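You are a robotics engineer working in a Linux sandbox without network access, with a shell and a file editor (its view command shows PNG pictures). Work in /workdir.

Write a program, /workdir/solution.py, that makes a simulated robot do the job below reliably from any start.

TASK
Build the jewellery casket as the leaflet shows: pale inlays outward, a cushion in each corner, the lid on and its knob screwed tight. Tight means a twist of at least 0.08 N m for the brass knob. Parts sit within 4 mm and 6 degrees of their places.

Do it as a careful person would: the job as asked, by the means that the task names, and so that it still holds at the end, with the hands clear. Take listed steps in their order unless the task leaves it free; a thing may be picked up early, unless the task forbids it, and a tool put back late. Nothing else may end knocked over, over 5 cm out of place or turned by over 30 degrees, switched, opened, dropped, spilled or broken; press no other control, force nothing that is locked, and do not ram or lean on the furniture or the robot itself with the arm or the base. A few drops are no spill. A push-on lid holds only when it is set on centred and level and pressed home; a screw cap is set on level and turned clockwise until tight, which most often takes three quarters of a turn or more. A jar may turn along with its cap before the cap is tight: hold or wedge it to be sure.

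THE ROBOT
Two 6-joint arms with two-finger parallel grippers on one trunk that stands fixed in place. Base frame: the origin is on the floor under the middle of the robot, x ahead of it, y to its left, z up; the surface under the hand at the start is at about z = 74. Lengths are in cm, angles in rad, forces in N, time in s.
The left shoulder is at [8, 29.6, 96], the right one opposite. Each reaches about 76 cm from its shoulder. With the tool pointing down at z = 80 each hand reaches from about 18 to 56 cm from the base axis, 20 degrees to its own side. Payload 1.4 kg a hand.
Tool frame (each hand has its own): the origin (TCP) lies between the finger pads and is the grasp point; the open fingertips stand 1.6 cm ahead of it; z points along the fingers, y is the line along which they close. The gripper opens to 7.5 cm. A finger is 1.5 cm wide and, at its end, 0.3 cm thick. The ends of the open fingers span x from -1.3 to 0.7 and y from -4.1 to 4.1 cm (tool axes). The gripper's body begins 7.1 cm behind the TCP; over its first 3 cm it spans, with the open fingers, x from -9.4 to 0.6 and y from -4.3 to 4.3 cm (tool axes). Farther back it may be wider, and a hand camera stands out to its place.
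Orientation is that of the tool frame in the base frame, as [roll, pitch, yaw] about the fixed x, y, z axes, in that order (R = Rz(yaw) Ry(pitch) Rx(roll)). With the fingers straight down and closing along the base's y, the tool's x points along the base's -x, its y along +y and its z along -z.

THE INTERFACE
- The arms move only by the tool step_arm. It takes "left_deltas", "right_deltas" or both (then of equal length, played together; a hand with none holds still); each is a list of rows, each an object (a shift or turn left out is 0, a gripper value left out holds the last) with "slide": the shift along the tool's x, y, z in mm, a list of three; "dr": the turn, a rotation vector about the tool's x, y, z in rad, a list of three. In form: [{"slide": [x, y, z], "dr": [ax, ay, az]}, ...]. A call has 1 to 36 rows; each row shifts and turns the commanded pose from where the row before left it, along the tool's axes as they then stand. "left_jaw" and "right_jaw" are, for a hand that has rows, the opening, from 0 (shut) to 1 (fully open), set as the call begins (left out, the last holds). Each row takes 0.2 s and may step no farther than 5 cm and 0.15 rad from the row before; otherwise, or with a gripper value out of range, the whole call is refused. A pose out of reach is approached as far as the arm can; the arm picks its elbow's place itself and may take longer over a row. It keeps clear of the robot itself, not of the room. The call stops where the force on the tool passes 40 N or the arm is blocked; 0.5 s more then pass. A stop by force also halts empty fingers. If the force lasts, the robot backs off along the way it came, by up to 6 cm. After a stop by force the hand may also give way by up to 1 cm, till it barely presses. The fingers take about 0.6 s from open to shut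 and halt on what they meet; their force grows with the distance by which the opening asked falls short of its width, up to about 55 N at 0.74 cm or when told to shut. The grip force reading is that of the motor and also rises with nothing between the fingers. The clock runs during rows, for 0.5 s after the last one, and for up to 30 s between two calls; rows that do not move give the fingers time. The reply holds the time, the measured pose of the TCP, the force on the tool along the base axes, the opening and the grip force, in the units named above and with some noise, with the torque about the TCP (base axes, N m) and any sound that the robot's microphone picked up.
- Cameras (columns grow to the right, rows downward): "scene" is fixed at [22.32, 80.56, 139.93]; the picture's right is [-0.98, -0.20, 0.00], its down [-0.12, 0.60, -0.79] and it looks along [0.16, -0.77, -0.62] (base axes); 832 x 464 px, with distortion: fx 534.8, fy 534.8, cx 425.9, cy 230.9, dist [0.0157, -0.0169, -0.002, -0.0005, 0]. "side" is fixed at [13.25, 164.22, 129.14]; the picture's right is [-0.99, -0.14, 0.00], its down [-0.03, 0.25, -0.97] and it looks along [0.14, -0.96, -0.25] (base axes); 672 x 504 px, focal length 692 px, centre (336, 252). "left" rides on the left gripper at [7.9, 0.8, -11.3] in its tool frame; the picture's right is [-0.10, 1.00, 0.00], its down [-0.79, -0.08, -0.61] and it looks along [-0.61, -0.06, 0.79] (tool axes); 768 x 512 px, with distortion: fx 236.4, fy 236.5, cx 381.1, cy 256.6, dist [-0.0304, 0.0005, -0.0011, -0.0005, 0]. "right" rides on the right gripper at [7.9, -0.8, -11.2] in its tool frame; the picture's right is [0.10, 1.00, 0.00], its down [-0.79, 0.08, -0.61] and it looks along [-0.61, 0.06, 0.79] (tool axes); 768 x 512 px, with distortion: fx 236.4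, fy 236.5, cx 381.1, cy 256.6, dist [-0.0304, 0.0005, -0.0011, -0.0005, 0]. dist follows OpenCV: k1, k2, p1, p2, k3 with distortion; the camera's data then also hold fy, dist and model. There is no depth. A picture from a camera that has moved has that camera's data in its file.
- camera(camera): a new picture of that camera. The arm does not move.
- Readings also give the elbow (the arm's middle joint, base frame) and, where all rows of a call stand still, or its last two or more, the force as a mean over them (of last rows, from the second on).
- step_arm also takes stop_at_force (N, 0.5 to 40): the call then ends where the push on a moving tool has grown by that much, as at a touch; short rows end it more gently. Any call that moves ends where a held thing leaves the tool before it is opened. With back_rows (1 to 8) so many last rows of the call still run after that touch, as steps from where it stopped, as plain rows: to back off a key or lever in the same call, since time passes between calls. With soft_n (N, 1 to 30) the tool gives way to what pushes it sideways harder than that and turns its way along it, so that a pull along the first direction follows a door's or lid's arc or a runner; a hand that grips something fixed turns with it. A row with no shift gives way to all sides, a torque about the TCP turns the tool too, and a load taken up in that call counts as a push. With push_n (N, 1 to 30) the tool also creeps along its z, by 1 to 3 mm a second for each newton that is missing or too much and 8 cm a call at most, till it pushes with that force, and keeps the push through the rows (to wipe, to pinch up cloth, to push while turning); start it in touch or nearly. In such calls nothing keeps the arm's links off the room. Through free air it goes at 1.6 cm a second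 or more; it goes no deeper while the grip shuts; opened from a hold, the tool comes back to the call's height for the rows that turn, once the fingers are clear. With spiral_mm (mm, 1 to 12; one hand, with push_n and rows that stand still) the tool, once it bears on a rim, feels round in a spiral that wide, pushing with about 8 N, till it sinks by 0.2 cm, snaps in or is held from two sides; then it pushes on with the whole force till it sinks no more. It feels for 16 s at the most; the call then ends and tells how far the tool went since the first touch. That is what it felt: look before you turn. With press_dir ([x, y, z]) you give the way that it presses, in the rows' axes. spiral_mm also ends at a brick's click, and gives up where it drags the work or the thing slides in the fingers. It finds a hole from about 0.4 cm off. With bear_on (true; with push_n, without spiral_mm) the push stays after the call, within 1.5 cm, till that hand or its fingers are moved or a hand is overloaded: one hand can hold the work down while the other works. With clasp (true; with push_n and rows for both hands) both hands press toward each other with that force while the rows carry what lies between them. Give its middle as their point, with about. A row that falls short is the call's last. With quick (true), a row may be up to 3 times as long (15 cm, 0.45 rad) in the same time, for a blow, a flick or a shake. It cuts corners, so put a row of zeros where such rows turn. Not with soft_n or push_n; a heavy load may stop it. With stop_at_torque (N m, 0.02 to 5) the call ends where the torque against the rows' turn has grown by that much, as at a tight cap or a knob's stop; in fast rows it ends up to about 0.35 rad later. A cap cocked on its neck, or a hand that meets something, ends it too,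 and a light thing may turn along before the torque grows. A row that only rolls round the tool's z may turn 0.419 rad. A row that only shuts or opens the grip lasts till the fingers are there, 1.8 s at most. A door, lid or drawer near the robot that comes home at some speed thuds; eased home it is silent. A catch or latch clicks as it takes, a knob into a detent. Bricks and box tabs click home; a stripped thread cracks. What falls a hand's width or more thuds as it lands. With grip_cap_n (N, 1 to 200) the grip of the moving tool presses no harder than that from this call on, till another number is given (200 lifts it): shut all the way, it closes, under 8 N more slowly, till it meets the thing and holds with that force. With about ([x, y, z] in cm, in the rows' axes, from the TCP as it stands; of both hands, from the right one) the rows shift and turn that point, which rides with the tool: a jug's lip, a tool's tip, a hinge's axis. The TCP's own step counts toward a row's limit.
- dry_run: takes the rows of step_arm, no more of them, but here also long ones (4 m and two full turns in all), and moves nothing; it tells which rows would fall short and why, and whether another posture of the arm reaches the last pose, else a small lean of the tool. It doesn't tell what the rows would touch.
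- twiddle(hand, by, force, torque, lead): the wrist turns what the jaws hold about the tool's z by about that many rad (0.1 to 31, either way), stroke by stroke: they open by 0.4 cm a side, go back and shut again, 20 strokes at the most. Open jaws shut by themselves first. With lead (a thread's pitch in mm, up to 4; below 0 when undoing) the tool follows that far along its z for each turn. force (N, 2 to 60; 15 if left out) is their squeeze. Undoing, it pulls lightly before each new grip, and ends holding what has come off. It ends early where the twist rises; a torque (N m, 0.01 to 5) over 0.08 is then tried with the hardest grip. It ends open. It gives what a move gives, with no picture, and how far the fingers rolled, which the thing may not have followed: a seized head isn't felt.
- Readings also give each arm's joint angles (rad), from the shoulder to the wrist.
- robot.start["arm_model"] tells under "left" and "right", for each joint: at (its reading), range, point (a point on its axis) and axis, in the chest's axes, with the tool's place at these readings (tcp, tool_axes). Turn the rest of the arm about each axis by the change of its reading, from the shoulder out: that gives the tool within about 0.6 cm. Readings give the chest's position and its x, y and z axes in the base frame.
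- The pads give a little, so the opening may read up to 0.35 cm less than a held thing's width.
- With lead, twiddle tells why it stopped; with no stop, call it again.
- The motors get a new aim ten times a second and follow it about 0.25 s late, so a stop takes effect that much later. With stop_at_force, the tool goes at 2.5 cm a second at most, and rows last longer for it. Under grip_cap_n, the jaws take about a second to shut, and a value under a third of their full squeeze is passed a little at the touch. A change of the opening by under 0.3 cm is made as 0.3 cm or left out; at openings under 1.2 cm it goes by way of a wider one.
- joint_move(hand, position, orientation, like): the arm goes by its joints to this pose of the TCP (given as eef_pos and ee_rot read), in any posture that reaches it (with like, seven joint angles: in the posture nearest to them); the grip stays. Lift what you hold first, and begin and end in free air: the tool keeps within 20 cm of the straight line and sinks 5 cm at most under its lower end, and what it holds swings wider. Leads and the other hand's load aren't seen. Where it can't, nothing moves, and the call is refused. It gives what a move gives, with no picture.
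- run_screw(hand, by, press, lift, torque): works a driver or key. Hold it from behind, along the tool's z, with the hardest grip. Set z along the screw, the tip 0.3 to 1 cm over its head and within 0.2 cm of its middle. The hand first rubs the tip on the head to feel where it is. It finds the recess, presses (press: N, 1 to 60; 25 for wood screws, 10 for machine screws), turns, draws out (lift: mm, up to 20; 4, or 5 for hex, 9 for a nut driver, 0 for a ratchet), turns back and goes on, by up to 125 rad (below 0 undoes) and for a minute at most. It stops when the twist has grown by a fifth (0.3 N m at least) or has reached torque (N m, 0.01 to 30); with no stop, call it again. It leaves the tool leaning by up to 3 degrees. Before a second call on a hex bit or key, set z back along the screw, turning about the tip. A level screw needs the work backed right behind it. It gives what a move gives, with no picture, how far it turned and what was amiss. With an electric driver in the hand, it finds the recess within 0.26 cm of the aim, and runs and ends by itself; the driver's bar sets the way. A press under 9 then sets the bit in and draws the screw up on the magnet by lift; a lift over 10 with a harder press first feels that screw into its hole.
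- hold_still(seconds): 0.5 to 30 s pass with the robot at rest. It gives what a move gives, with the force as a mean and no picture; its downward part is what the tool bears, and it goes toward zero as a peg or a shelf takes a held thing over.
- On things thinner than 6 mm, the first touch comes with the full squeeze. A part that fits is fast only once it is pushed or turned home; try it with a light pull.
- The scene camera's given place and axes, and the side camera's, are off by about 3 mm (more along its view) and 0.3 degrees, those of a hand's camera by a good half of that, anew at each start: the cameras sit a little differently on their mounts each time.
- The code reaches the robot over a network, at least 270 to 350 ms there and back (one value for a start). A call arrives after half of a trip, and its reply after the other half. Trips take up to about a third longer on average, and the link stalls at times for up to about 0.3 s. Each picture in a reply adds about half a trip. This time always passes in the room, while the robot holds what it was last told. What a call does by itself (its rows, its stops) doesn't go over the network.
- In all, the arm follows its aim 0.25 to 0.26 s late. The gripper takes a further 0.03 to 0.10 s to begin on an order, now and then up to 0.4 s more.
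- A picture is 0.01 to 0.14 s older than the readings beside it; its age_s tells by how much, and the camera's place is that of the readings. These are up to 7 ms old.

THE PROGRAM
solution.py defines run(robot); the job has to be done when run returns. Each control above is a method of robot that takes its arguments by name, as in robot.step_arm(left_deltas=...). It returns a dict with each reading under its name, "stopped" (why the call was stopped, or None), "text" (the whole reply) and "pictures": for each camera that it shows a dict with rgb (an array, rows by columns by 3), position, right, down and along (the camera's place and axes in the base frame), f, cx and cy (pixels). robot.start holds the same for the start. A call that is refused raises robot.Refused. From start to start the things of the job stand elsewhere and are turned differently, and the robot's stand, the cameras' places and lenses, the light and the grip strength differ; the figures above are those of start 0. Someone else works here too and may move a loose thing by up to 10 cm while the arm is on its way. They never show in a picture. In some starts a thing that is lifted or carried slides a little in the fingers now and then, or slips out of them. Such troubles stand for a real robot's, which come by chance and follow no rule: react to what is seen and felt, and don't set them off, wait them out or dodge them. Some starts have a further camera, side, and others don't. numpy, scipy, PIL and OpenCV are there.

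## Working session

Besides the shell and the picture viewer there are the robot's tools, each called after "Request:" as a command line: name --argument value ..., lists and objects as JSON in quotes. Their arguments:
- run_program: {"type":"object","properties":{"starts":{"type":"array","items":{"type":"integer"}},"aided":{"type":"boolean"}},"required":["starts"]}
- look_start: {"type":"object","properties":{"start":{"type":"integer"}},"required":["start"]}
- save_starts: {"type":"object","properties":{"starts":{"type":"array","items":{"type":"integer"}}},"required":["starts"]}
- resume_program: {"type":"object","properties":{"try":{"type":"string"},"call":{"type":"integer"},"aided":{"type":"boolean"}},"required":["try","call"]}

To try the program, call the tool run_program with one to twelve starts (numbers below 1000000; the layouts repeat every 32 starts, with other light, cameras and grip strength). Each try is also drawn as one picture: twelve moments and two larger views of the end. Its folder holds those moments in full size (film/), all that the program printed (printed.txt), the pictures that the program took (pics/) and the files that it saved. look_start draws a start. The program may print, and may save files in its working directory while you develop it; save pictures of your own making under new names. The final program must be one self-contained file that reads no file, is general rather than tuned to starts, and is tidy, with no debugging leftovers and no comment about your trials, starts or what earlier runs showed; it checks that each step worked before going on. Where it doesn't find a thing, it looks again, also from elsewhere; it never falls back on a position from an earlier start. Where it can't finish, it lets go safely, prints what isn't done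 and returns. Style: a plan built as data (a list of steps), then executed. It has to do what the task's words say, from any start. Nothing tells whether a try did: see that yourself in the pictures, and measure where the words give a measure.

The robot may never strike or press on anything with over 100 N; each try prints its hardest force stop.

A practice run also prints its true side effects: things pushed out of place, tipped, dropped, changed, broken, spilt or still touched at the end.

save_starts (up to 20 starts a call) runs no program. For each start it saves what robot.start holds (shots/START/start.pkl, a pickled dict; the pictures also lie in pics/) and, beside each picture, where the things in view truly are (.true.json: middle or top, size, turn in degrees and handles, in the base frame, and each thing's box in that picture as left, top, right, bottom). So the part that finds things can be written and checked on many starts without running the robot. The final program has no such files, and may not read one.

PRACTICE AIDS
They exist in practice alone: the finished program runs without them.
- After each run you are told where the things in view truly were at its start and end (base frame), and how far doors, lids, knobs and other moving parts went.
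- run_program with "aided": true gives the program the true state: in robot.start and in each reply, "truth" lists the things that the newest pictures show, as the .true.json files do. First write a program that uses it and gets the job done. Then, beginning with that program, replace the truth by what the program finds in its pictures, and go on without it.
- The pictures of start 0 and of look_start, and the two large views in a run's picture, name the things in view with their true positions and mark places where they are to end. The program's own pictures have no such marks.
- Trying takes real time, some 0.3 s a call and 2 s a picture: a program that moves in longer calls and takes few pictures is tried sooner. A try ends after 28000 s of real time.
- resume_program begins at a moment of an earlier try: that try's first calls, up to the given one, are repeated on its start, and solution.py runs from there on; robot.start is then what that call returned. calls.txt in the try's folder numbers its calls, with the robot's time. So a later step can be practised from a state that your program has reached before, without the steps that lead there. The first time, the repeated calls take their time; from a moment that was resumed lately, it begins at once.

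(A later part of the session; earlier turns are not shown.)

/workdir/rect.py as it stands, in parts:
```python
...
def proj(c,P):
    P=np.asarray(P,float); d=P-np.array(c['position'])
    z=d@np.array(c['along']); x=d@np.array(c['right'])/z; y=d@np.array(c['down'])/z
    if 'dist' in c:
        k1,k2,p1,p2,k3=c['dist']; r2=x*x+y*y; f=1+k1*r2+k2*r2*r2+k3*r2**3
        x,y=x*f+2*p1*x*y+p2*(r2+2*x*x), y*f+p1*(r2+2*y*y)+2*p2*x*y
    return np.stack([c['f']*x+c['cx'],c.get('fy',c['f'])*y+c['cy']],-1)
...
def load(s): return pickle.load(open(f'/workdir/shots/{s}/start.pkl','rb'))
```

View /workdir/v/a.png

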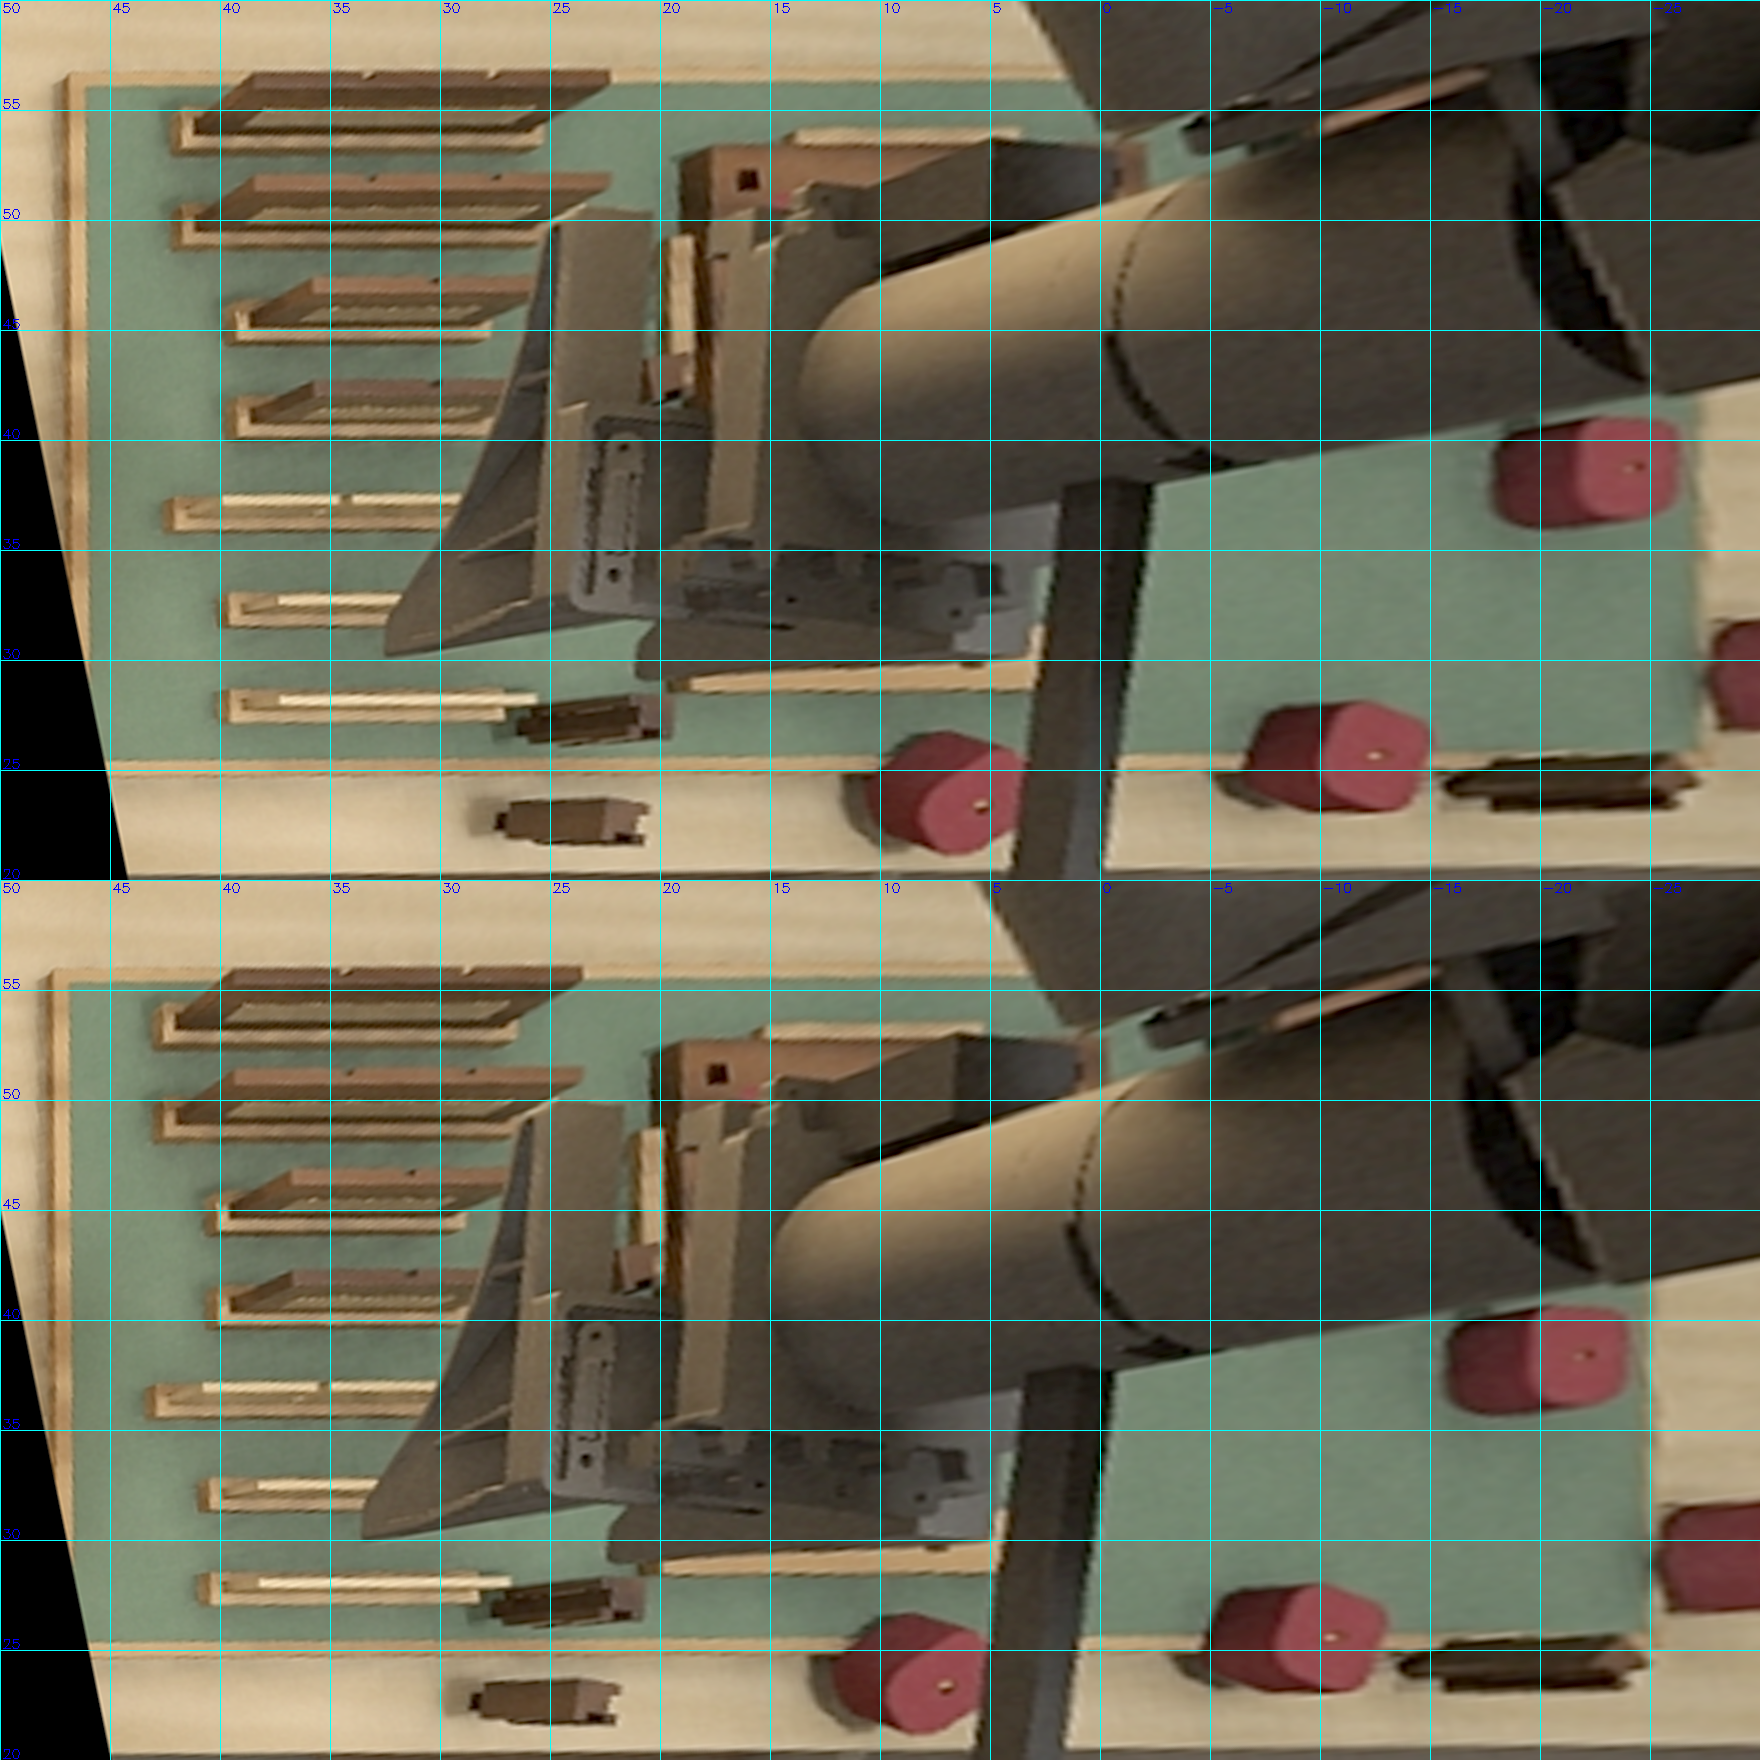

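```bash
cd /workdir; cat > dev/vis0.py <<'E'
import numpy as np, cv2
from scipy.spatial.transform import Rotation as Rot
AIR,TABLE,BEECH,FELT,WALNUT,VELVET,MAPLE,BRASS,BLACK,UNKNOWN=range(10)
COLOURS=np.array([(1,1,1),(215,185,125),(215,170,105),(75,110,75),(115,72,42),(145,45,52),(220,190,125),(190,150,50),(35,35,35),(128,128,128)],float)
def frame(R=None,p=(0,0,0)):
    T=np.eye(4); T[:3,3]=p
    if R is not None: T[:3,:3]=R
    return T
def inv(T): return frame(T[:3,:3].T,-T[:3,:3].T@T[:3,3])
def apply(T,P): return np.asarray(P)@T[:3,:3].T+T[:3,3]
def expm(v): return Rot.from_rotvec(v).as_matrix()
def logm(R): return Rot.from_matrix(R).as_rotvec()
def box(x,y,z,m):
    x,y,z=[(-a,a) if np.isscalar(a) else sorted(a) for a in (x,y,z)]
    return (np.array([x[0],y[0],z[0]],float),np.array([x[1],y[1],z[1]],float),m)
def cut(boxes,*voids):
    for vlo,vhi,_ in voids:
        out=[]
        for lo,hi,m in boxes:
            if (np.minimum(hi,vhi)-np.maximum(lo,vlo)<=1e-6).any(): out.append((lo,hi,m)); continue
            lo,hi=lo.copy(),hi.copy()
            for a in (2,0,1):
                if vlo[a]>lo[a]+1e-6: h=hi.copy(); h[a]=vlo[a]; out.append((lo.copy(),h,m)); lo[a]=vlo[a]
                if vhi[a]<hi[a]-1e-6: l=lo.copy(); l[a]=vhi[a]; out.append((l,hi.copy(),m)); hi[a]=vhi[a]
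        boxes=out
    return boxes
class Shape:
    def __init__(s,boxes,spacing=0.5,edges=True):
        s.lo=np.array([b[0] for b in boxes]); s.hi=np.array([b[1] for b in boxes]); s.mat=np.array([b[2] for b in boxes])
        s.bounds=np.array([s.lo.min(0),s.hi.max(0)])
        if not edges: s.P=np.zeros((0,3)); s.D=np.zeros((0,3)); s.B=np.zeros(0,int); s.F=np.zeros((0,3)); return
        B,F,A=[],[],[]
        for i,size in enumerate(s.hi-s.lo):
            for a in range(3):
                if size[a]<0.12 or size[a]>100: continue
                n=int(max(1,round(min(size[a]/spacing,(size[a]/spacing)**.75*1.7))))
                for u,v in ((0,0),(0,1),(1,0),(1,1)):
                    f=np.zeros((n,3)); f[:,a]=(np.arange(n)+.5)/n; f[:,(a+1)%3]=u; f[:,(a+2)%3]=v
                    F.append(f); B+=[i]*n; A+=[a]*n
        B,F,A=np.array(B),np.vstack(F),np.array(A); P=s.lo[B]+F*(s.hi-s.lo)[B]; E=np.eye(3)
        m=np.stack([s.material(P+.02*(u*E[(A+1)%3]+v*E[(A+2)%3])) for u,v in ((1,1),(1,-1),(-1,-1),(-1,1))],1)
        air=(m==AIR).sum(1); solid=np.sort(m,1)
        keep=(air==1)|(air==3)|((air==2)&(solid[:,2]!=solid[:,3]))
        idx=np.flatnonzero(keep); idx=idx[np.unique(np.round(P[idx]/(.5*spacing)+.13),axis=0,return_index=True)[1]]
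        s.P,s.D,s.B,s.F=P[idx],E[A[idx]],B[idx],F[idx]
    def material(s,P):
        inside=((P[:,None]>s.lo)&(P[:,None]<s.hi)).all(2)
        last=inside.shape[1]-1-inside[:,::-1].argmax(1)
        return np.where(inside.any(1),s.mat[last],AIR)
    def cast(s,o,d):
        k=1/np.where(np.abs(d)<1e-9,1e-9,d)
        a,b=(s.bounds[0]-o)*k,(s.bounds[1]-o)*k
        near=np.flatnonzero(np.minimum(a,b).max(1)<np.maximum(a,b).min(1)); k=k[near]
        best=np.full(len(near),np.inf); mat=np.zeros(len(near),int); axis=np.zeros(len(near),int)
        for lo,hi,m in zip(s.lo,s.hi,s.mat):
            a,b=(lo-o)*k,(hi-o)*k; enter=np.minimum(a,b); leave=np.maximum(a,b)
            t=np.maximum(np.maximum(enter[:,0],enter[:,1]),enter[:,2])
            hit=np.flatnonzero((t<np.minimum(np.minimum(leave[:,0],leave[:,1]),leave[:,2]))&(t>0)&(t<best+1e-4))
            best[hit]=t[hit]; mat[hit]=m; axis[hit]=enter[hit].argmax(1)
        ok=np.isfinite(best)
        return near[ok],best[ok],mat[ok],axis[ok]
class Body:
    def __init__(s,name,shape,T): s.name,s.shape,s.T=name,shape,T
def cast(bodies,o,d):
    n=len(d); t=np.full(n,1e4); mat=np.full(n,UNKNOWN); who=np.full(n,-1); N=np.zeros((n,3))
    for j,b in enumerate(bodies):
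        R=b.T[:3,:3]; dl=d@R
        i,tt,m,ax=b.shape.cast((o-b.T[:3,3])@R,dl); k=tt<t[i]; i,ax=i[k],ax[k]
        t[i],mat[i],who[i]=tt[k],m[k],j; N[i]=-np.sign(dl[i,ax])[:,None]*R.T[ax]
    return t,mat,who,N
class View:
    def __init__(s,pic):
        s.rgb=pic['rgb'].astype(np.float32); s.f=np.array([pic['f'],pic.get('fy',pic['f'])]); s.c=np.array([pic['cx'],pic['cy']])
        s.dist=np.array(pic.get('dist',np.zeros(5)),float)
        U,_,V=np.linalg.svd(np.stack([pic['right'],pic['down'],pic['along']],1))
        s.told=frame(U@V,pic['position']); s.T=s.told.copy(); s.h,s.w=s.rgb.shape[:2]; s.mask=np.zeros((s.h,s.w),bool)
    def pixels(s,C):
        z=np.maximum(C[...,2],1e-3); x,y=np.clip(C[...,0]/z,-2.6,2.6),np.clip(C[...,1]/z,-2.6,2.6)
        k1,k2,p1,p2,k3=s.dist; r=x*x+y*y; g=1+r*(k1+r*(k2+r*k3))
        return np.stack([x*g+2*p1*x*y+p2*(r+2*x*x),y*g+p1*(r+2*y*y)+2*p2*x*y],-1)*s.f+s.c
    def project(s,P): return s.pixels(apply(inv(s.T),P))
    def rays(s,uv):
        C=np.ones((len(uv),3)); C[:,:2]=(uv-s.c)/s.f
        for _ in range(6): C[:,:2]+=(uv-s.pixels(C))/s.f
        return C@s.T[:3,:3].T
    def seen(s,P,margin=3):
        C=apply(inv(s.T),P); uv=s.pixels(C)
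        ok=(C[:,2]>2)&(np.hypot(*(C[:,:2]/np.maximum(C[:,2:],1e-3)*s.f/(s.w,s.h)).T)<.9)&(uv>margin).all(1)&(uv<(s.w-1-margin,s.h-1-margin)).all(1)
        i=uv[ok].astype(int); ok[ok]=~s.mask[i[:,1],i[:,0]]
        return ok
    def sample(s,uv):
        uv=uv.astype(np.float32); return cv2.remap(s.rgb,uv[...,0],uv[...,1],cv2.INTER_LINEAR,borderMode=cv2.BORDER_REPLICATE)
def tone(c):
    l=np.log(c+12); return np.stack([l.mean(-1),2.5*(l[...,1]-l[...,0])],-1)
def visible_edges(view,bodies,which,room=2.0):
    P=np.vstack([apply(bodies[j].T,bodies[j].shape.P) for j in which]); D=np.vstack([bodies[j].shape.D@bodies[j].T[:3,:3].T for j in which])
    owner=np.concatenate([np.full(len(bodies[j].shape.P),j) for j in which]); index=np.concatenate([np.arange(len(bodies[j].shape.P)) for j in which])
    o=view.T[:3,3]; i=np.flatnonzero(view.seen(P)); d=P[i]-o
    i=i[cast(bodies,o,d)[0]>1-.03/np.linalg.norm(d,axis=1)]
    uv=view.project(P[i]); t=view.project(P[i]+.01*D[i])-uv; t/=np.linalg.norm(t,axis=1)[:,None]+1e-12; n=t[:,::-1]*(1,-1)
    offs=np.array([-room,-.25,.25,room])
    _,mat,who,N=cast(bodies,o,view.rays((uv[:,None]+offs[:,None]*n[:,None]).reshape(-1,2)))
    mat,who,N=mat.reshape(-1,4),who.reshape(-1,4),N.reshape(-1,4,3)
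    same=lambda a,b:(mat[:,a]==mat[:,b])&((N[:,a]*N[:,b]).sum(1)>.9)
    shade=tone(COLOURS[mat[:,1:3]]*(.55+.45*N[:,1:3,2:].clip(-.5,1))); e=shade[:,1]-shade[:,0]
    ok=same(0,1)&same(2,3)&(np.linalg.norm(e,axis=1)>.2)&(mat!=UNKNOWN).all(1)
    i=i[ok]
    return dict(P=P[i],n=n[ok],e=e[ok],owner=owner[i],index=index[i],mat=mat[ok,1:3])
def find_edges(view,E,reach):
    uv=view.project(E['P']); n=E['n']; t=n[:,::-1]*(-1,1); h=.5 if reach<9 else 1.; k=int(round(1.5/h)) if reach<9 else 2
    s=np.arange(-round(reach/h)-k-1,round(reach/h)+k+2)*h
    line=uv[:,None]+s[:,None]*n[:,None]
    c=sum(view.sample(line+a*t[:,None]) for a in (-1.2,0,1.2))/3
    f=tone(c); size=np.linalg.norm(E['e'],axis=1)[:,None]; e=E['e']/size
    g=f[:,2*k:]-f[:,:-2*k]; along=(g*e[:,None]).sum(2); score=along-.4*np.abs(g[...,0]*e[:,1:]-g[...,1]*e[:,:1])
    s=s[k:-k]; peak=np.zeros(score.shape,bool); peak[:,1:-1]=(score[:,1:-1]>=score[:,:-2])&(score[:,1:-1]>score[:,2:])
    worth=np.where(peak,np.minimum(score/size,1)*np.exp(-.5*(s/reach)**2),0); j=worth.argmax(1); r=np.arange(len(j))
    good=(worth[r,j]>.2)&(score[r,j]>.12)
    at=uv+s[j][:,None]*n
    if reach<9:
        q=np.arange(-5,6)*.5
        for _ in range(2):
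            c=sum(view.sample(at[:,None]+q[:,None]*n[:,None]+a*t[:,None]) for a in (-1.2,0,1.2))/3
            step=c[:,8]-c[:,2]; w=np.maximum(((c[:,1:]-c[:,:-1])*step[:,None]).sum(2),0)**2*np.hanning(12)[1:-1]
            at=at+((w*(q[1:]-.25)).sum(1)/(w.sum(1)+1e-9))[:,None]*n
    return at,np.where(good,np.minimum(worth[r,j]*1.5,1),0)
def moved(T,x): return frame(T[:3,:3]@expm(x[3:]),T[:3,3]+T[:3,:3]@x[:3])
def fit_camera(view,bodies,which,reaches=(24,12,6,3,2),sig=(1.,.1)):
    T0=view.T.copy(); W=np.diag([1/sig[0]]*3+[1/sig[1]]*3)
    for reach in reaches:
        E=visible_edges(view,bodies,which)
        if len(E['P'])<20: return None
        at,w0=find_edges(view,E,reach)
        res=lambda T:((view.pixels(apply(inv(T),E['P']))-at)*E['n']).sum(1)
        for scale in (reach/2,reach/3,reach/5,max(reach/8,.4)):
            r=res(view.T); J=np.stack([(res(moved(view.T,d*1e-4))-r)/1e-4 for d in np.eye(6)],1)
            w=w0/(1+(r/scale)**2)**2/max(scale,1)**2; d=inv(T0)@view.T; x=np.r_[d[:3,3],logm(d[:3,:3])]
            H=J.T@(J*w[:,None])+W@W; view.T=moved(view.T,-np.linalg.solve(H,J.T@(w*r)+W@W@x))
    r=res(view.T); E.update(at=at,w=w0,r=r); return dict(E=E,share=float(((np.abs(r)<1)&(w0>0)).mean()),n=len(r),rms=float(np.median(np.abs(r[w0>0]))))
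def draw(view,bodies,s=2,E=None):
    im=cv2.resize((255*(view.rgb/255)**.7).astype(np.uint8),None,fx=s,fy=s,interpolation=cv2.INTER_CUBIC)[...,::-1].copy()
    if E is None:
        E=visible_edges(view,bodies,range(len(bodies)),.3); cols=[(255,255,0)]*len(E['P'])
    else: cols=[(255,255,0) if abs(r)<1 and w>0 else (255,0,255) for r,w in zip(E['r'],E['w'])]
    for p,c in zip(view.project(E['P']),cols): cv2.circle(im,tuple(np.round(((p+.5)*s-.5)*16).astype(int)),12,c,-1,cv2.LINE_AA,4)
    return im
E
cat > dev/model0.py <<'E'
from vis0 import *
G=dict(mx0=-20.8,mx1=11.2,my0=-36.,my1=37.5,mb=.6,mz=75.1,bz=75.06,
 bx=7.2,by=9.6,bt=76.4,hx=5.6,hy=8.0,hs=.5,vx=4.7,vy=6.6,cw=.9,cg=.05,cz=75.8,clx=2.8,cly=5.2,
 sx=-15.6,sy=0.,sw=1.4,sl=9.8,sz=76.1,sp=5.4,ss=.5,
 rx0=8.1,rp=4.3,ry=24.5,rz=76.0,rw=.42,re=.42,
 L=7.45,S=5.05,pt=.35,ph=5.,LD=7.9,SD=5.5,dt=.2,dh=3.4,ie=1.6,iz0=1.6,iz1=3.5,
 lx=3.4,ly=-25.,lw=6.8,ll=9.2,lz0=77.0,lz1=77.8,liw=4.4,lil=6.8,gy=2.75,gw=.24,gd=.2,sd=1.7,
 pw=.9,pg=.41,pd=.5,pH=6.25,tH=1.,tw=.45)
def post_boxes(g):
    return cut([box(g['pw'],g['pw'],(g['tH'],g['pH']),WALNUT)],box((g['pw']-g['pd'],2),g['pg'],(g['tH'],9),AIR),box(g['pg'],(g['pw']-g['pd'],2),(g['tH'],9),AIR))+[box(g['tw'],g['tw'],(0,g['tH']),WALNUT)]
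def panel_boxes(g,L,gs):
    return cut([box(g['pt'],L,(0,g['ph']),WALNUT)],*[box((g['pt']-g['gd'],1),(y-g['gw'],y+g['gw']),(-1,9),AIR) for y in gs])+[box((-g['pt'],-g['pt']+.05),L-g['ie'],(g['iz0'],g['iz1']),MAPLE)]
def build(g,base0=(45.3,10.)):
    kit=[box(150,150,(70,74),TABLE),box((g['mx0'],g['mx1']),(g['my0'],g['my1']),(74,g['bz']),BEECH),box((g['mx0']+g['mb'],g['mx1']-g['mb']),(g['my0']+g['mb'],g['my1']-g['mb']),(74.5,g['mz']),FELT)]
    kit+=cut([box(g['bx'],g['by'],(g['mz'],g['bt']),WALNUT)],*[box((a*g['hx']-g['hs'],a*g['hx']+g['hs']),(b*g['hy']-g['hs'],b*g['hy']+g['hs']),(70,80),AIR) for a in(-1,1) for b in(-1,1)])
    kit+=[box(g['vx'],g['vy'],(g['bt']-.1,g['bt']),VELVET)]
    for a in (-1,1):
        kit+=[box((a*(g['bx']+g['cg']),a*(g['bx']+g['cg']+g['cw'])),g['cly'],(g['mz'],g['cz']),BEECH),box(g['clx'],(a*(g['by']+g['cg']),a*(g['by']+g['cg']+g['cw'])),(g['mz'],g['cz']),BEECH)]
    kit+=cut([box((g['sx']-g['sw'],g['sx']+g['sw']),(g['sy']-g['sl'],g['sy']+g['sl']),(g['mz'],g['sz']),BEECH)],*[box((g['sx']-g['ss'],g['sx']+g['ss']),(g['sy']+k*g['sp']-g['ss'],g['sy']+k*g['sp']+g['ss']),(70,80),AIR) for k in(-1.5,-.5,.5,1.5)])
    out={}
    for k,(L,t) in enumerate([('L','pt')]*2+[('S','pt')]*2+[('LD','dt')]+[('SD','dt')]*2):
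        x=g['rx0']-k*g['rp']; L,t=g[L],g[t]
        kit+=cut([box((x-t-g['rw'],x+t+g['rw']),(g['ry']-L-g['re'],g['ry']+L+g['re']),(g['mz'],g['rz']),BEECH)],box((x-t-.05,x+t+.05),(g['ry']-L-.05,g['ry']+L+.05),(70,80),AIR))
        if k<4: b=panel_boxes(g,L,[-g['gy'],g['gy']] if k<2 else [0])
        elif k==4: b=cut([box(t,L,(0,g['dh']),MAPLE)],*[box(1,(y-g['gw'],y+g['gw']),(g['sd'],9),AIR) for y in(-g['gy'],g['gy'])])
        else: b=cut([box(t,L,(0,g['dh']),MAPLE)],box(1,g['gw'],(-1,g['sd']),AIR))
        out[f'p{k}']=(b,frame(None,(x,g['ry'],g['mz'])))
    out['kit']=(kit,np.eye(4))
    out['lid']=([box(g['lw'],g['ll'],(g['lz0'],g['lz1']),WALNUT),box(g['liw'],g['lil'],(g['lz1']-.05,g['lz1']),MAPLE)],frame(None,(g['lx'],g['ly'],0)))
    for k,(x,y,z,a) in enumerate([(40.5,25.8,75.1,7),(26.6,26.7,75.1,-94),(22.3,26.8,74,-10),(23.7,-16.6,74,-48)]):
        out[f'post{k}']=(post_boxes(g),frame(expm([0,0,np.radians(a)+g.get(f'a{k}',0)]),(x-base0[0]+g.get(f'x{k}',0),y-base0[1]+g.get(f'y{k}',0),z if z<75 else g['mz'])))
    return out
def bodies_of(g): return [Body(n,Shape(b,.35 if 'post' in n else .5),T) for n,(b,T) in build(g).items()]
def hand_mask(side):
    m=np.zeros((512,768),np.uint8); P=np.array([(321,222),(330,232),(330,360),(385,360),(385,330),(447,328),(439,220),(448,214),(545,292),(575,340),(530,430),(480,512),(308,512),(258,420),(212,338),(250,290)])
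    if side=='right': P=P*(-1,1)+(762,0)
    cv2.fillPoly(m,[P.astype(np.int32)],1); return cv2.dilate(m,np.ones((7,7)))>0
E
cat > a2.py <<'E'
import sys,time; sys.path.insert(0,'dev')
from model0 import *
import pickle
np.set_printoptions(precision=2,suppress=True,linewidth=200)
L=pickle.load(open('runs/004_start0/log.pkl','rb'))
B=bodies_of(G); which=[i for i,b in enumerate(B) if 'post' not in b.name]
V=[e for e in L['log'] if e['kind']=='pic' and e['tag']=='view']
Ts=[];ims=[]
for i,e in enumerate(V):
    v=View(e['pic']); v.mask=hand_mask(e['c']); v.T=T0=frame(None,(-45.3,-10,0))@v.told; t=time.time()
    f=fit_camera(v,B,which,(30,20,12,8,5,3,2))
    d=v.T@inv(T0); print(i,e['c'],v.T[:3,3]-T0[:3,3],np.degrees(logm(d[:3,:3])),f and (f['n'],round(f['share'],2),round(f['rms'],2)),round(time.time()-t,2))
    Ts.append(v.T)
    if i in(0,6,13,24): ims.append(draw(v,B,1.25,f['E'])[:480])
pickle.dump(Ts,open('v/Ts.pkl','wb'))
cv2.imwrite('v/a.png',np.vstack([np.hstack(ims[:2]),np.hstack(ims[2:])]))
E
python3 a2.py
```

```text
0 left [-0.87  0.01 -0.9 ] [-0.04 -3.47  1.5 ] (1039, 0.11, 0.9) 0.23
1 left [-1.69  0.08 -0.63] [ 0.57 -4.64  0.59] (955, 0.11, 0.78) 0.2
2 left [-0.53 -0.61 -0.71] [ 2.02 -2.76 -0.23] (767, 0.17, 0.79) 0.2
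3 left [-0.74 -0.17 -0.14] [ 1.49 -1.09 -5.22] (611, 0.44, 0.63) 0.15
4 left [ 2.14 -0.47  0.32] [ 0.82  0.52 -5.31] (429, 0.38, 0.47) 0.11
5 left [ 1.73 -1.32  0.2 ] [ 1.1  -0.79 -5.41] (436, 0.47, 0.47) 0.11
6 left [-0.34 -1.81 -0.82] [ 0.99 -1.14  1.55] (945, 0.1, 1.03) 0.2
7 left [-1.56 -1.17 -1.23] [ 0.1  -4.43  0.91] (1147, 0.15, 0.84) 0.24
8 left [-0.36  0.47  0.04] [ 2.15 -1.26 -4.94] (799, 0.5, 0.7) 0.18
9 left [-1.04 -2.6  -0.21] [ 3.1  -2.26 -1.16] (1077, 0.17, 0.84) 0.19
10 left [-0.08  0.61  0.03] [ 1.83 -1.55 -5.49] (1130, 0.51, 0.57) 0.18
11 left [-0.07  0.74 -0.02] [ 4.32 -1.9  -4.09] (902, 0.53, 0.49) 0.18
12 left [-0.1   0.47  0.18] [ 4.21 -1.58 -3.41] (861, 0.42, 0.77) 0.15
13 left [-0.2   0.43 -0.16] [ 2.34 -2.06 -4.82] (939, 0.5, 0.43) 0.15
14 left [ 0.89 -0.35  0.48] [ 1.15 -1.26 -5.77] (768, 0.43, 0.49) 0.15
15 left [ 0.91 -0.19  0.72] [ 2.28 -2.66 -4.94] (1064, 0.47, 0.65) 0.19
16 left [ 1.   -0.1   0.61] [ 1.69 -1.92 -5.78] (902, 0.49, 0.51) 0.17
17 left [ 0.8  -0.7   0.68] [ 1.54 -2.22 -5.17] (1007, 0.58, 0.54) 0.18
18 left [0.17 0.94 0.42] [ 1.39 -1.3  -5.34] (972, 0.67, 0.51) 0.17
19 left [-0.41  0.47  0.24] [ 4.48 -0.26 -2.62] (597, 0.63, 0.3) 0.12
20 left [-0.52  0.3   0.32] [ 4.57 -0.08 -2.67] (472, 0.65, 0.23) 0.1
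21 left [0. 0. 0.] [0. 0. 0.] None 0.0
22 left [-0.43  0.45  0.16] [ 2.13 -1.19 -5.18] (1300, 0.62, 0.51) 0.21
23 left [-0.83  0.86  0.61] [ 2.54 -0.65 -5.2 ] (1085, 0.64, 0.49) 0.19
24 right [-0.4   0.59 -1.4 ] [-1.67 -4.27  1.11] (968, 0.56, 0.55) 0.16
25 right [-0.94  1.25  0.03] [-3.55 -3.52  0.26] (471, 0.55, 0.41) 0.09
26 right [-0.    0.9  -0.62] [-1.58 -4.15 -0.38] (426, 0.39, 0.63) 0.1
27 right [-0.24  1.34  1.19] [-4.53 -1.94  0.37] (576, 0.42, 0.46) 0.16
28 right [1.2  1.72 0.07] [-2.3   0.22  0.57] (433, 0.48, 0.44) 0.08
29 right [0.76 0.79 0.35] [-1.03 -1.14  0.67] (505, 0.42, 0.61) 0.1
30 right [-0.64  0.83  0.41] [-1.55 -3.87  0.75] (378, 0.4, 0.32) 0.08
31 right [-0.14  0.16  1.02] [-3.55 -2.71  0.65] (597, 0.42, 0.43) 0.12
32 right [-0.57  1.51 -1.16] [-1.92 -5.6   0.67] (365, 0.49, 0.27) 0.08
33 right [-0.35  0.18 -0.28] [-2.47 -3.07  1.32] (1070, 0.63, 0.36) 0.21
```

View /workdir/v/a.png

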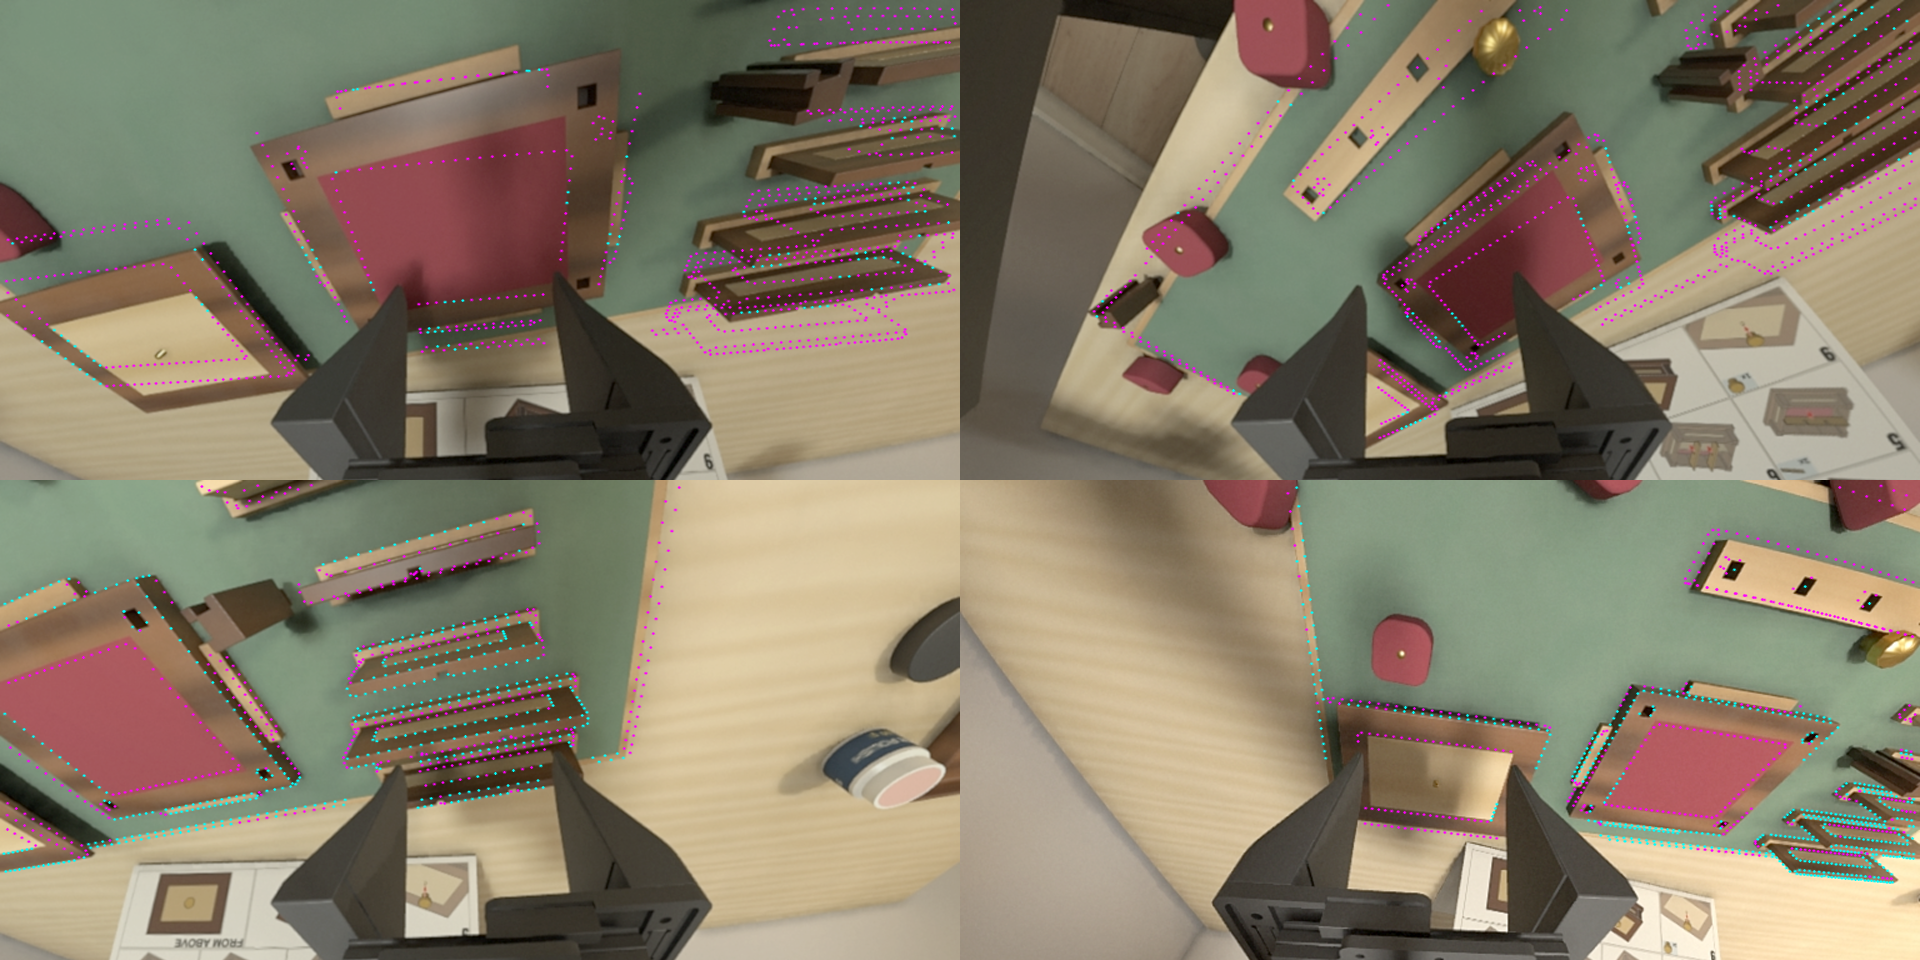

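```bash
cd /workdir; cat >> dev/vis0.py <<'E'
def colour_maps(view,blur=2):
    l=np.log(cv2.GaussianBlur(view.rgb,(0,0),1.2)+6)
    green=np.clip((np.minimum(l[...,1]-l[...,0]+.03,l[...,1]-l[...,2]-.05))/.08,0,1)
    red=np.clip((l[...,0]-2*l[...,1]+l[...,2]-.5)/.2,0,1)
    return cv2.GaussianBlur(np.stack([green,red],-1),(0,0),blur)
def coarse(view,bodies,span=.14):
    uv=np.stack(np.meshgrid(np.arange(4,view.w,9),np.arange(4,view.h,9)),-1).reshape(-1,2)
    uv=uv[~view.mask[uv[:,1],uv[:,0]]].astype(float); d=view.rays(uv); t,mat,_,_=cast(bodies,view.T[:3,3],d)
    k=(mat!=UNKNOWN)&(t<90); P=(view.T[:3,3]+t[:,None]*d)[k]; want=np.stack([np.where(mat[k]==FELT,1,-1),np.where(mat[k]==VELVET,2,-1)],1)
    maps=colour_maps(view,3); maps[view.mask]=0; valid=(~view.mask).astype(np.float32)
    maps=np.dstack([maps,valid])
    def score(T):
        uv=view.pixels(apply(inv(T),P)).astype(np.float32)[None]; m=cv2.remap(maps,uv[...,0],uv[...,1],cv2.INTER_LINEAR)[0]
        return ((2*m[:,:2]-m[:,2:])*want).sum()/max(m[:,2].sum(),.7*len(P))
    for step,n in ((span/3,3),(span/7,1),(span/14,1)):
        grid=np.stack(np.meshgrid(*[np.arange(-n,n+1)*step]*3),-1).reshape(-1,3)
        view.T=max((moved(view.T,np.r_[0,0,0,g]) for g in grid),key=score)
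E
cat > a3.py <<'E'
import sys,time; sys.path.insert(0,'dev')
from model0 import *
import pickle
np.set_printoptions(precision=2,suppress=True,linewidth=200)
L=pickle.load(open('runs/004_start0/log.pkl','rb'))
g=dict(G); g.update({f'{a}{k}':0. for a in 'xya' for k in range(4)})
B=bodies_of(g); which=[i for i,b in enumerate(B) if 'post' not in b.name]
V=[e for e in L['log'] if e['kind']=='pic' and e['tag']=='view']; views=[]
for i,e in enumerate(V):
    v=View(e['pic']); v.mask=hand_mask(e['c']); v.T=T0=frame(None,(-45.3,-10,0))@v.told; v.i=i
    if i==21: continue
    coarse(v,B); f=fit_camera(v,B,which,(16,10,6,4,3)); print(i,round(f['share'],2),end='; ')
    if f['share']>.3: views.append(v)
fixed={'L','S','pt','LD','SD','dt','mz','rp','bz','ll','lw','ph','dh'}
names=[k for k in g if k not in fixed]
for it,reach in enumerate((8,8,6,5,4,3,3,2,2,2)):
    B=bodies_of(g); allb=range(len(B))
    def pts(gg):
        o=[]
        for b,(bx,T) in zip(B,build(gg).values()):
            lo=np.array([x[0] for x in bx]);hi=np.array([x[1] for x in bx]); o.append(apply(T,lo[b.shape.B]+b.shape.F*(hi-lo)[b.shape.B]))
        return np.vstack(o)
    P0=pts(g); dP=np.stack([(pts({**g,k:g[k]+1e-4})-P0)/1e-4 for k in names]); off=np.cumsum([0]+[len(b.shape.P) for b in B])
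    n=len(names); H=np.eye(n)*4; rhs=np.zeros(n); sh=[]
    for v in views:
        f=fit_camera(v,B,allb,(reach,)); E=f['E']; idx=off[E['owner']]+E['index']; sh.append(f['share'])
        res=lambda T,P:((v.pixels(apply(inv(T),P))-E['at'])*E['n']).sum(1); r=res(v.T,E['P'])
        Jc=np.stack([(res(moved(v.T,d*1e-4),E['P'])-r)/1e-4 for d in np.eye(6)],1)
        Jp=np.stack([(res(v.T,E['P']+d*1e-4)-r)/1e-4 for d in np.eye(3)],1); Jg=np.einsum('nk,gnk->ng',Jp,dP[:,idx])
        w=E['w']/(1+(r/(reach/2.5))**2); A=np.linalg.solve(Jc.T@(Jc*w[:,None]),Jc.T@(Jg*w[:,None])); Js=Jg-Jc@A
        H+=Js.T@(Js*w[:,None]); rhs+=Js.T@(w*r)
    d=-np.linalg.solve(H,rhs)
    for k,x in zip(names,d): g[k]+=x
    print(it,np.round(np.mean(sh),2),np.abs(d).max().round(3))
print({k:round(float(g[k]),3) for k in names})
pickle.dump((g,[(v.i,v.T) for v in views]),open('v/ba.pkl','wb'))
B=bodies_of(g); vs={v.i:v for v in views}
ims=[draw(vs[i],B,1.25)[:400] for i in (0,7,12,25,16,2) if i in vs]
cv2.imwrite('v/a.png',np.vstack([np.hstack(ims[i:i+2]) for i in range(0,len(ims)-1,2)]))
E
python3 a3.py
```

```text
0 0.52; 1 0.54; 2 0.5; 3 0.46; 4 0.39; 5 0.47; 6 0.52; 7 0.53; 8 0.52; 9 0.58; 10 0.52; 11 0.54; 12 0.41; 13 0.49; 14 0.46; 15 0.47; 16 0.6; 17 0.58; 18 0.68; 19 0.64; 20 0.66; 22 0.62; 23 0.65; 24 0.59; 25 0.56; 26 0.4; 27 0.37; 28 0.49; 29 0.46; 30 0.41; 31 0.43; 32 0.44; 33 0.64; 0 0.51 0.586
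1 0.78 0.353
2 0.84 0.225
3 0.86 0.107
4 0.87 0.034
5 0.86 0.015
6 0.86 0.004
7 0.85 0.01
8 0.85 0.003
9 0.85 0.001
{'mx0': -20.514, 'mx1': 11.452, 'my0': -37.042, 'my1': 37.046, 'mb': 0.684, 'bx': 7.199, 'by': 9.605, 'bt': 76.676, 'hx': 5.616, 'hy': 8.017, 'hs': 0.463, 'vx': 5.007, 'vy': 6.916, 'cw': 0.986, 'cg': 0.076, 'cz': 75.843, 'clx': 3.49, 'cly': 4.995, 'sx': -15.526, 'sy': 0.751, 'sw': 1.406, 'sl': 9.676, 'sz': 76.4, 'sp': 5.512, 'ss': 0.484, 'rx0': 8.369, 'ry': 24.55, 'rz': 76.08, 'rw': 0.536, 're': 0.602, 'ie': 1.565, 'iz0': 1.776, 'iz1': 3.284, 'lx': 3.731, 'ly': -25.05, 'lz0': 77.191, 'lz1': 77.719, 'liw': 4.232, 'lil': 6.62, 'gy': 2.604, 'gw': 0.261, 'gd': -0.148, 'sd': 1.667, 'pw': 0.875, 'pg': 0.194, 'pd': -0.004, 'pH': 6.255, 'tH': 1.306, 'tw': 0.415, 'x0': 0.289, 'x1': 0.276, 'x2': 0.267, 'x3': 0.289, 'y0': 0.043, 'y1': 0.022, 'y2': 0.053, 'y3': -0.062, 'a0': 0.0, 'a1': -0.024, 'a2': 0.01, 'a3': -0.0}
```

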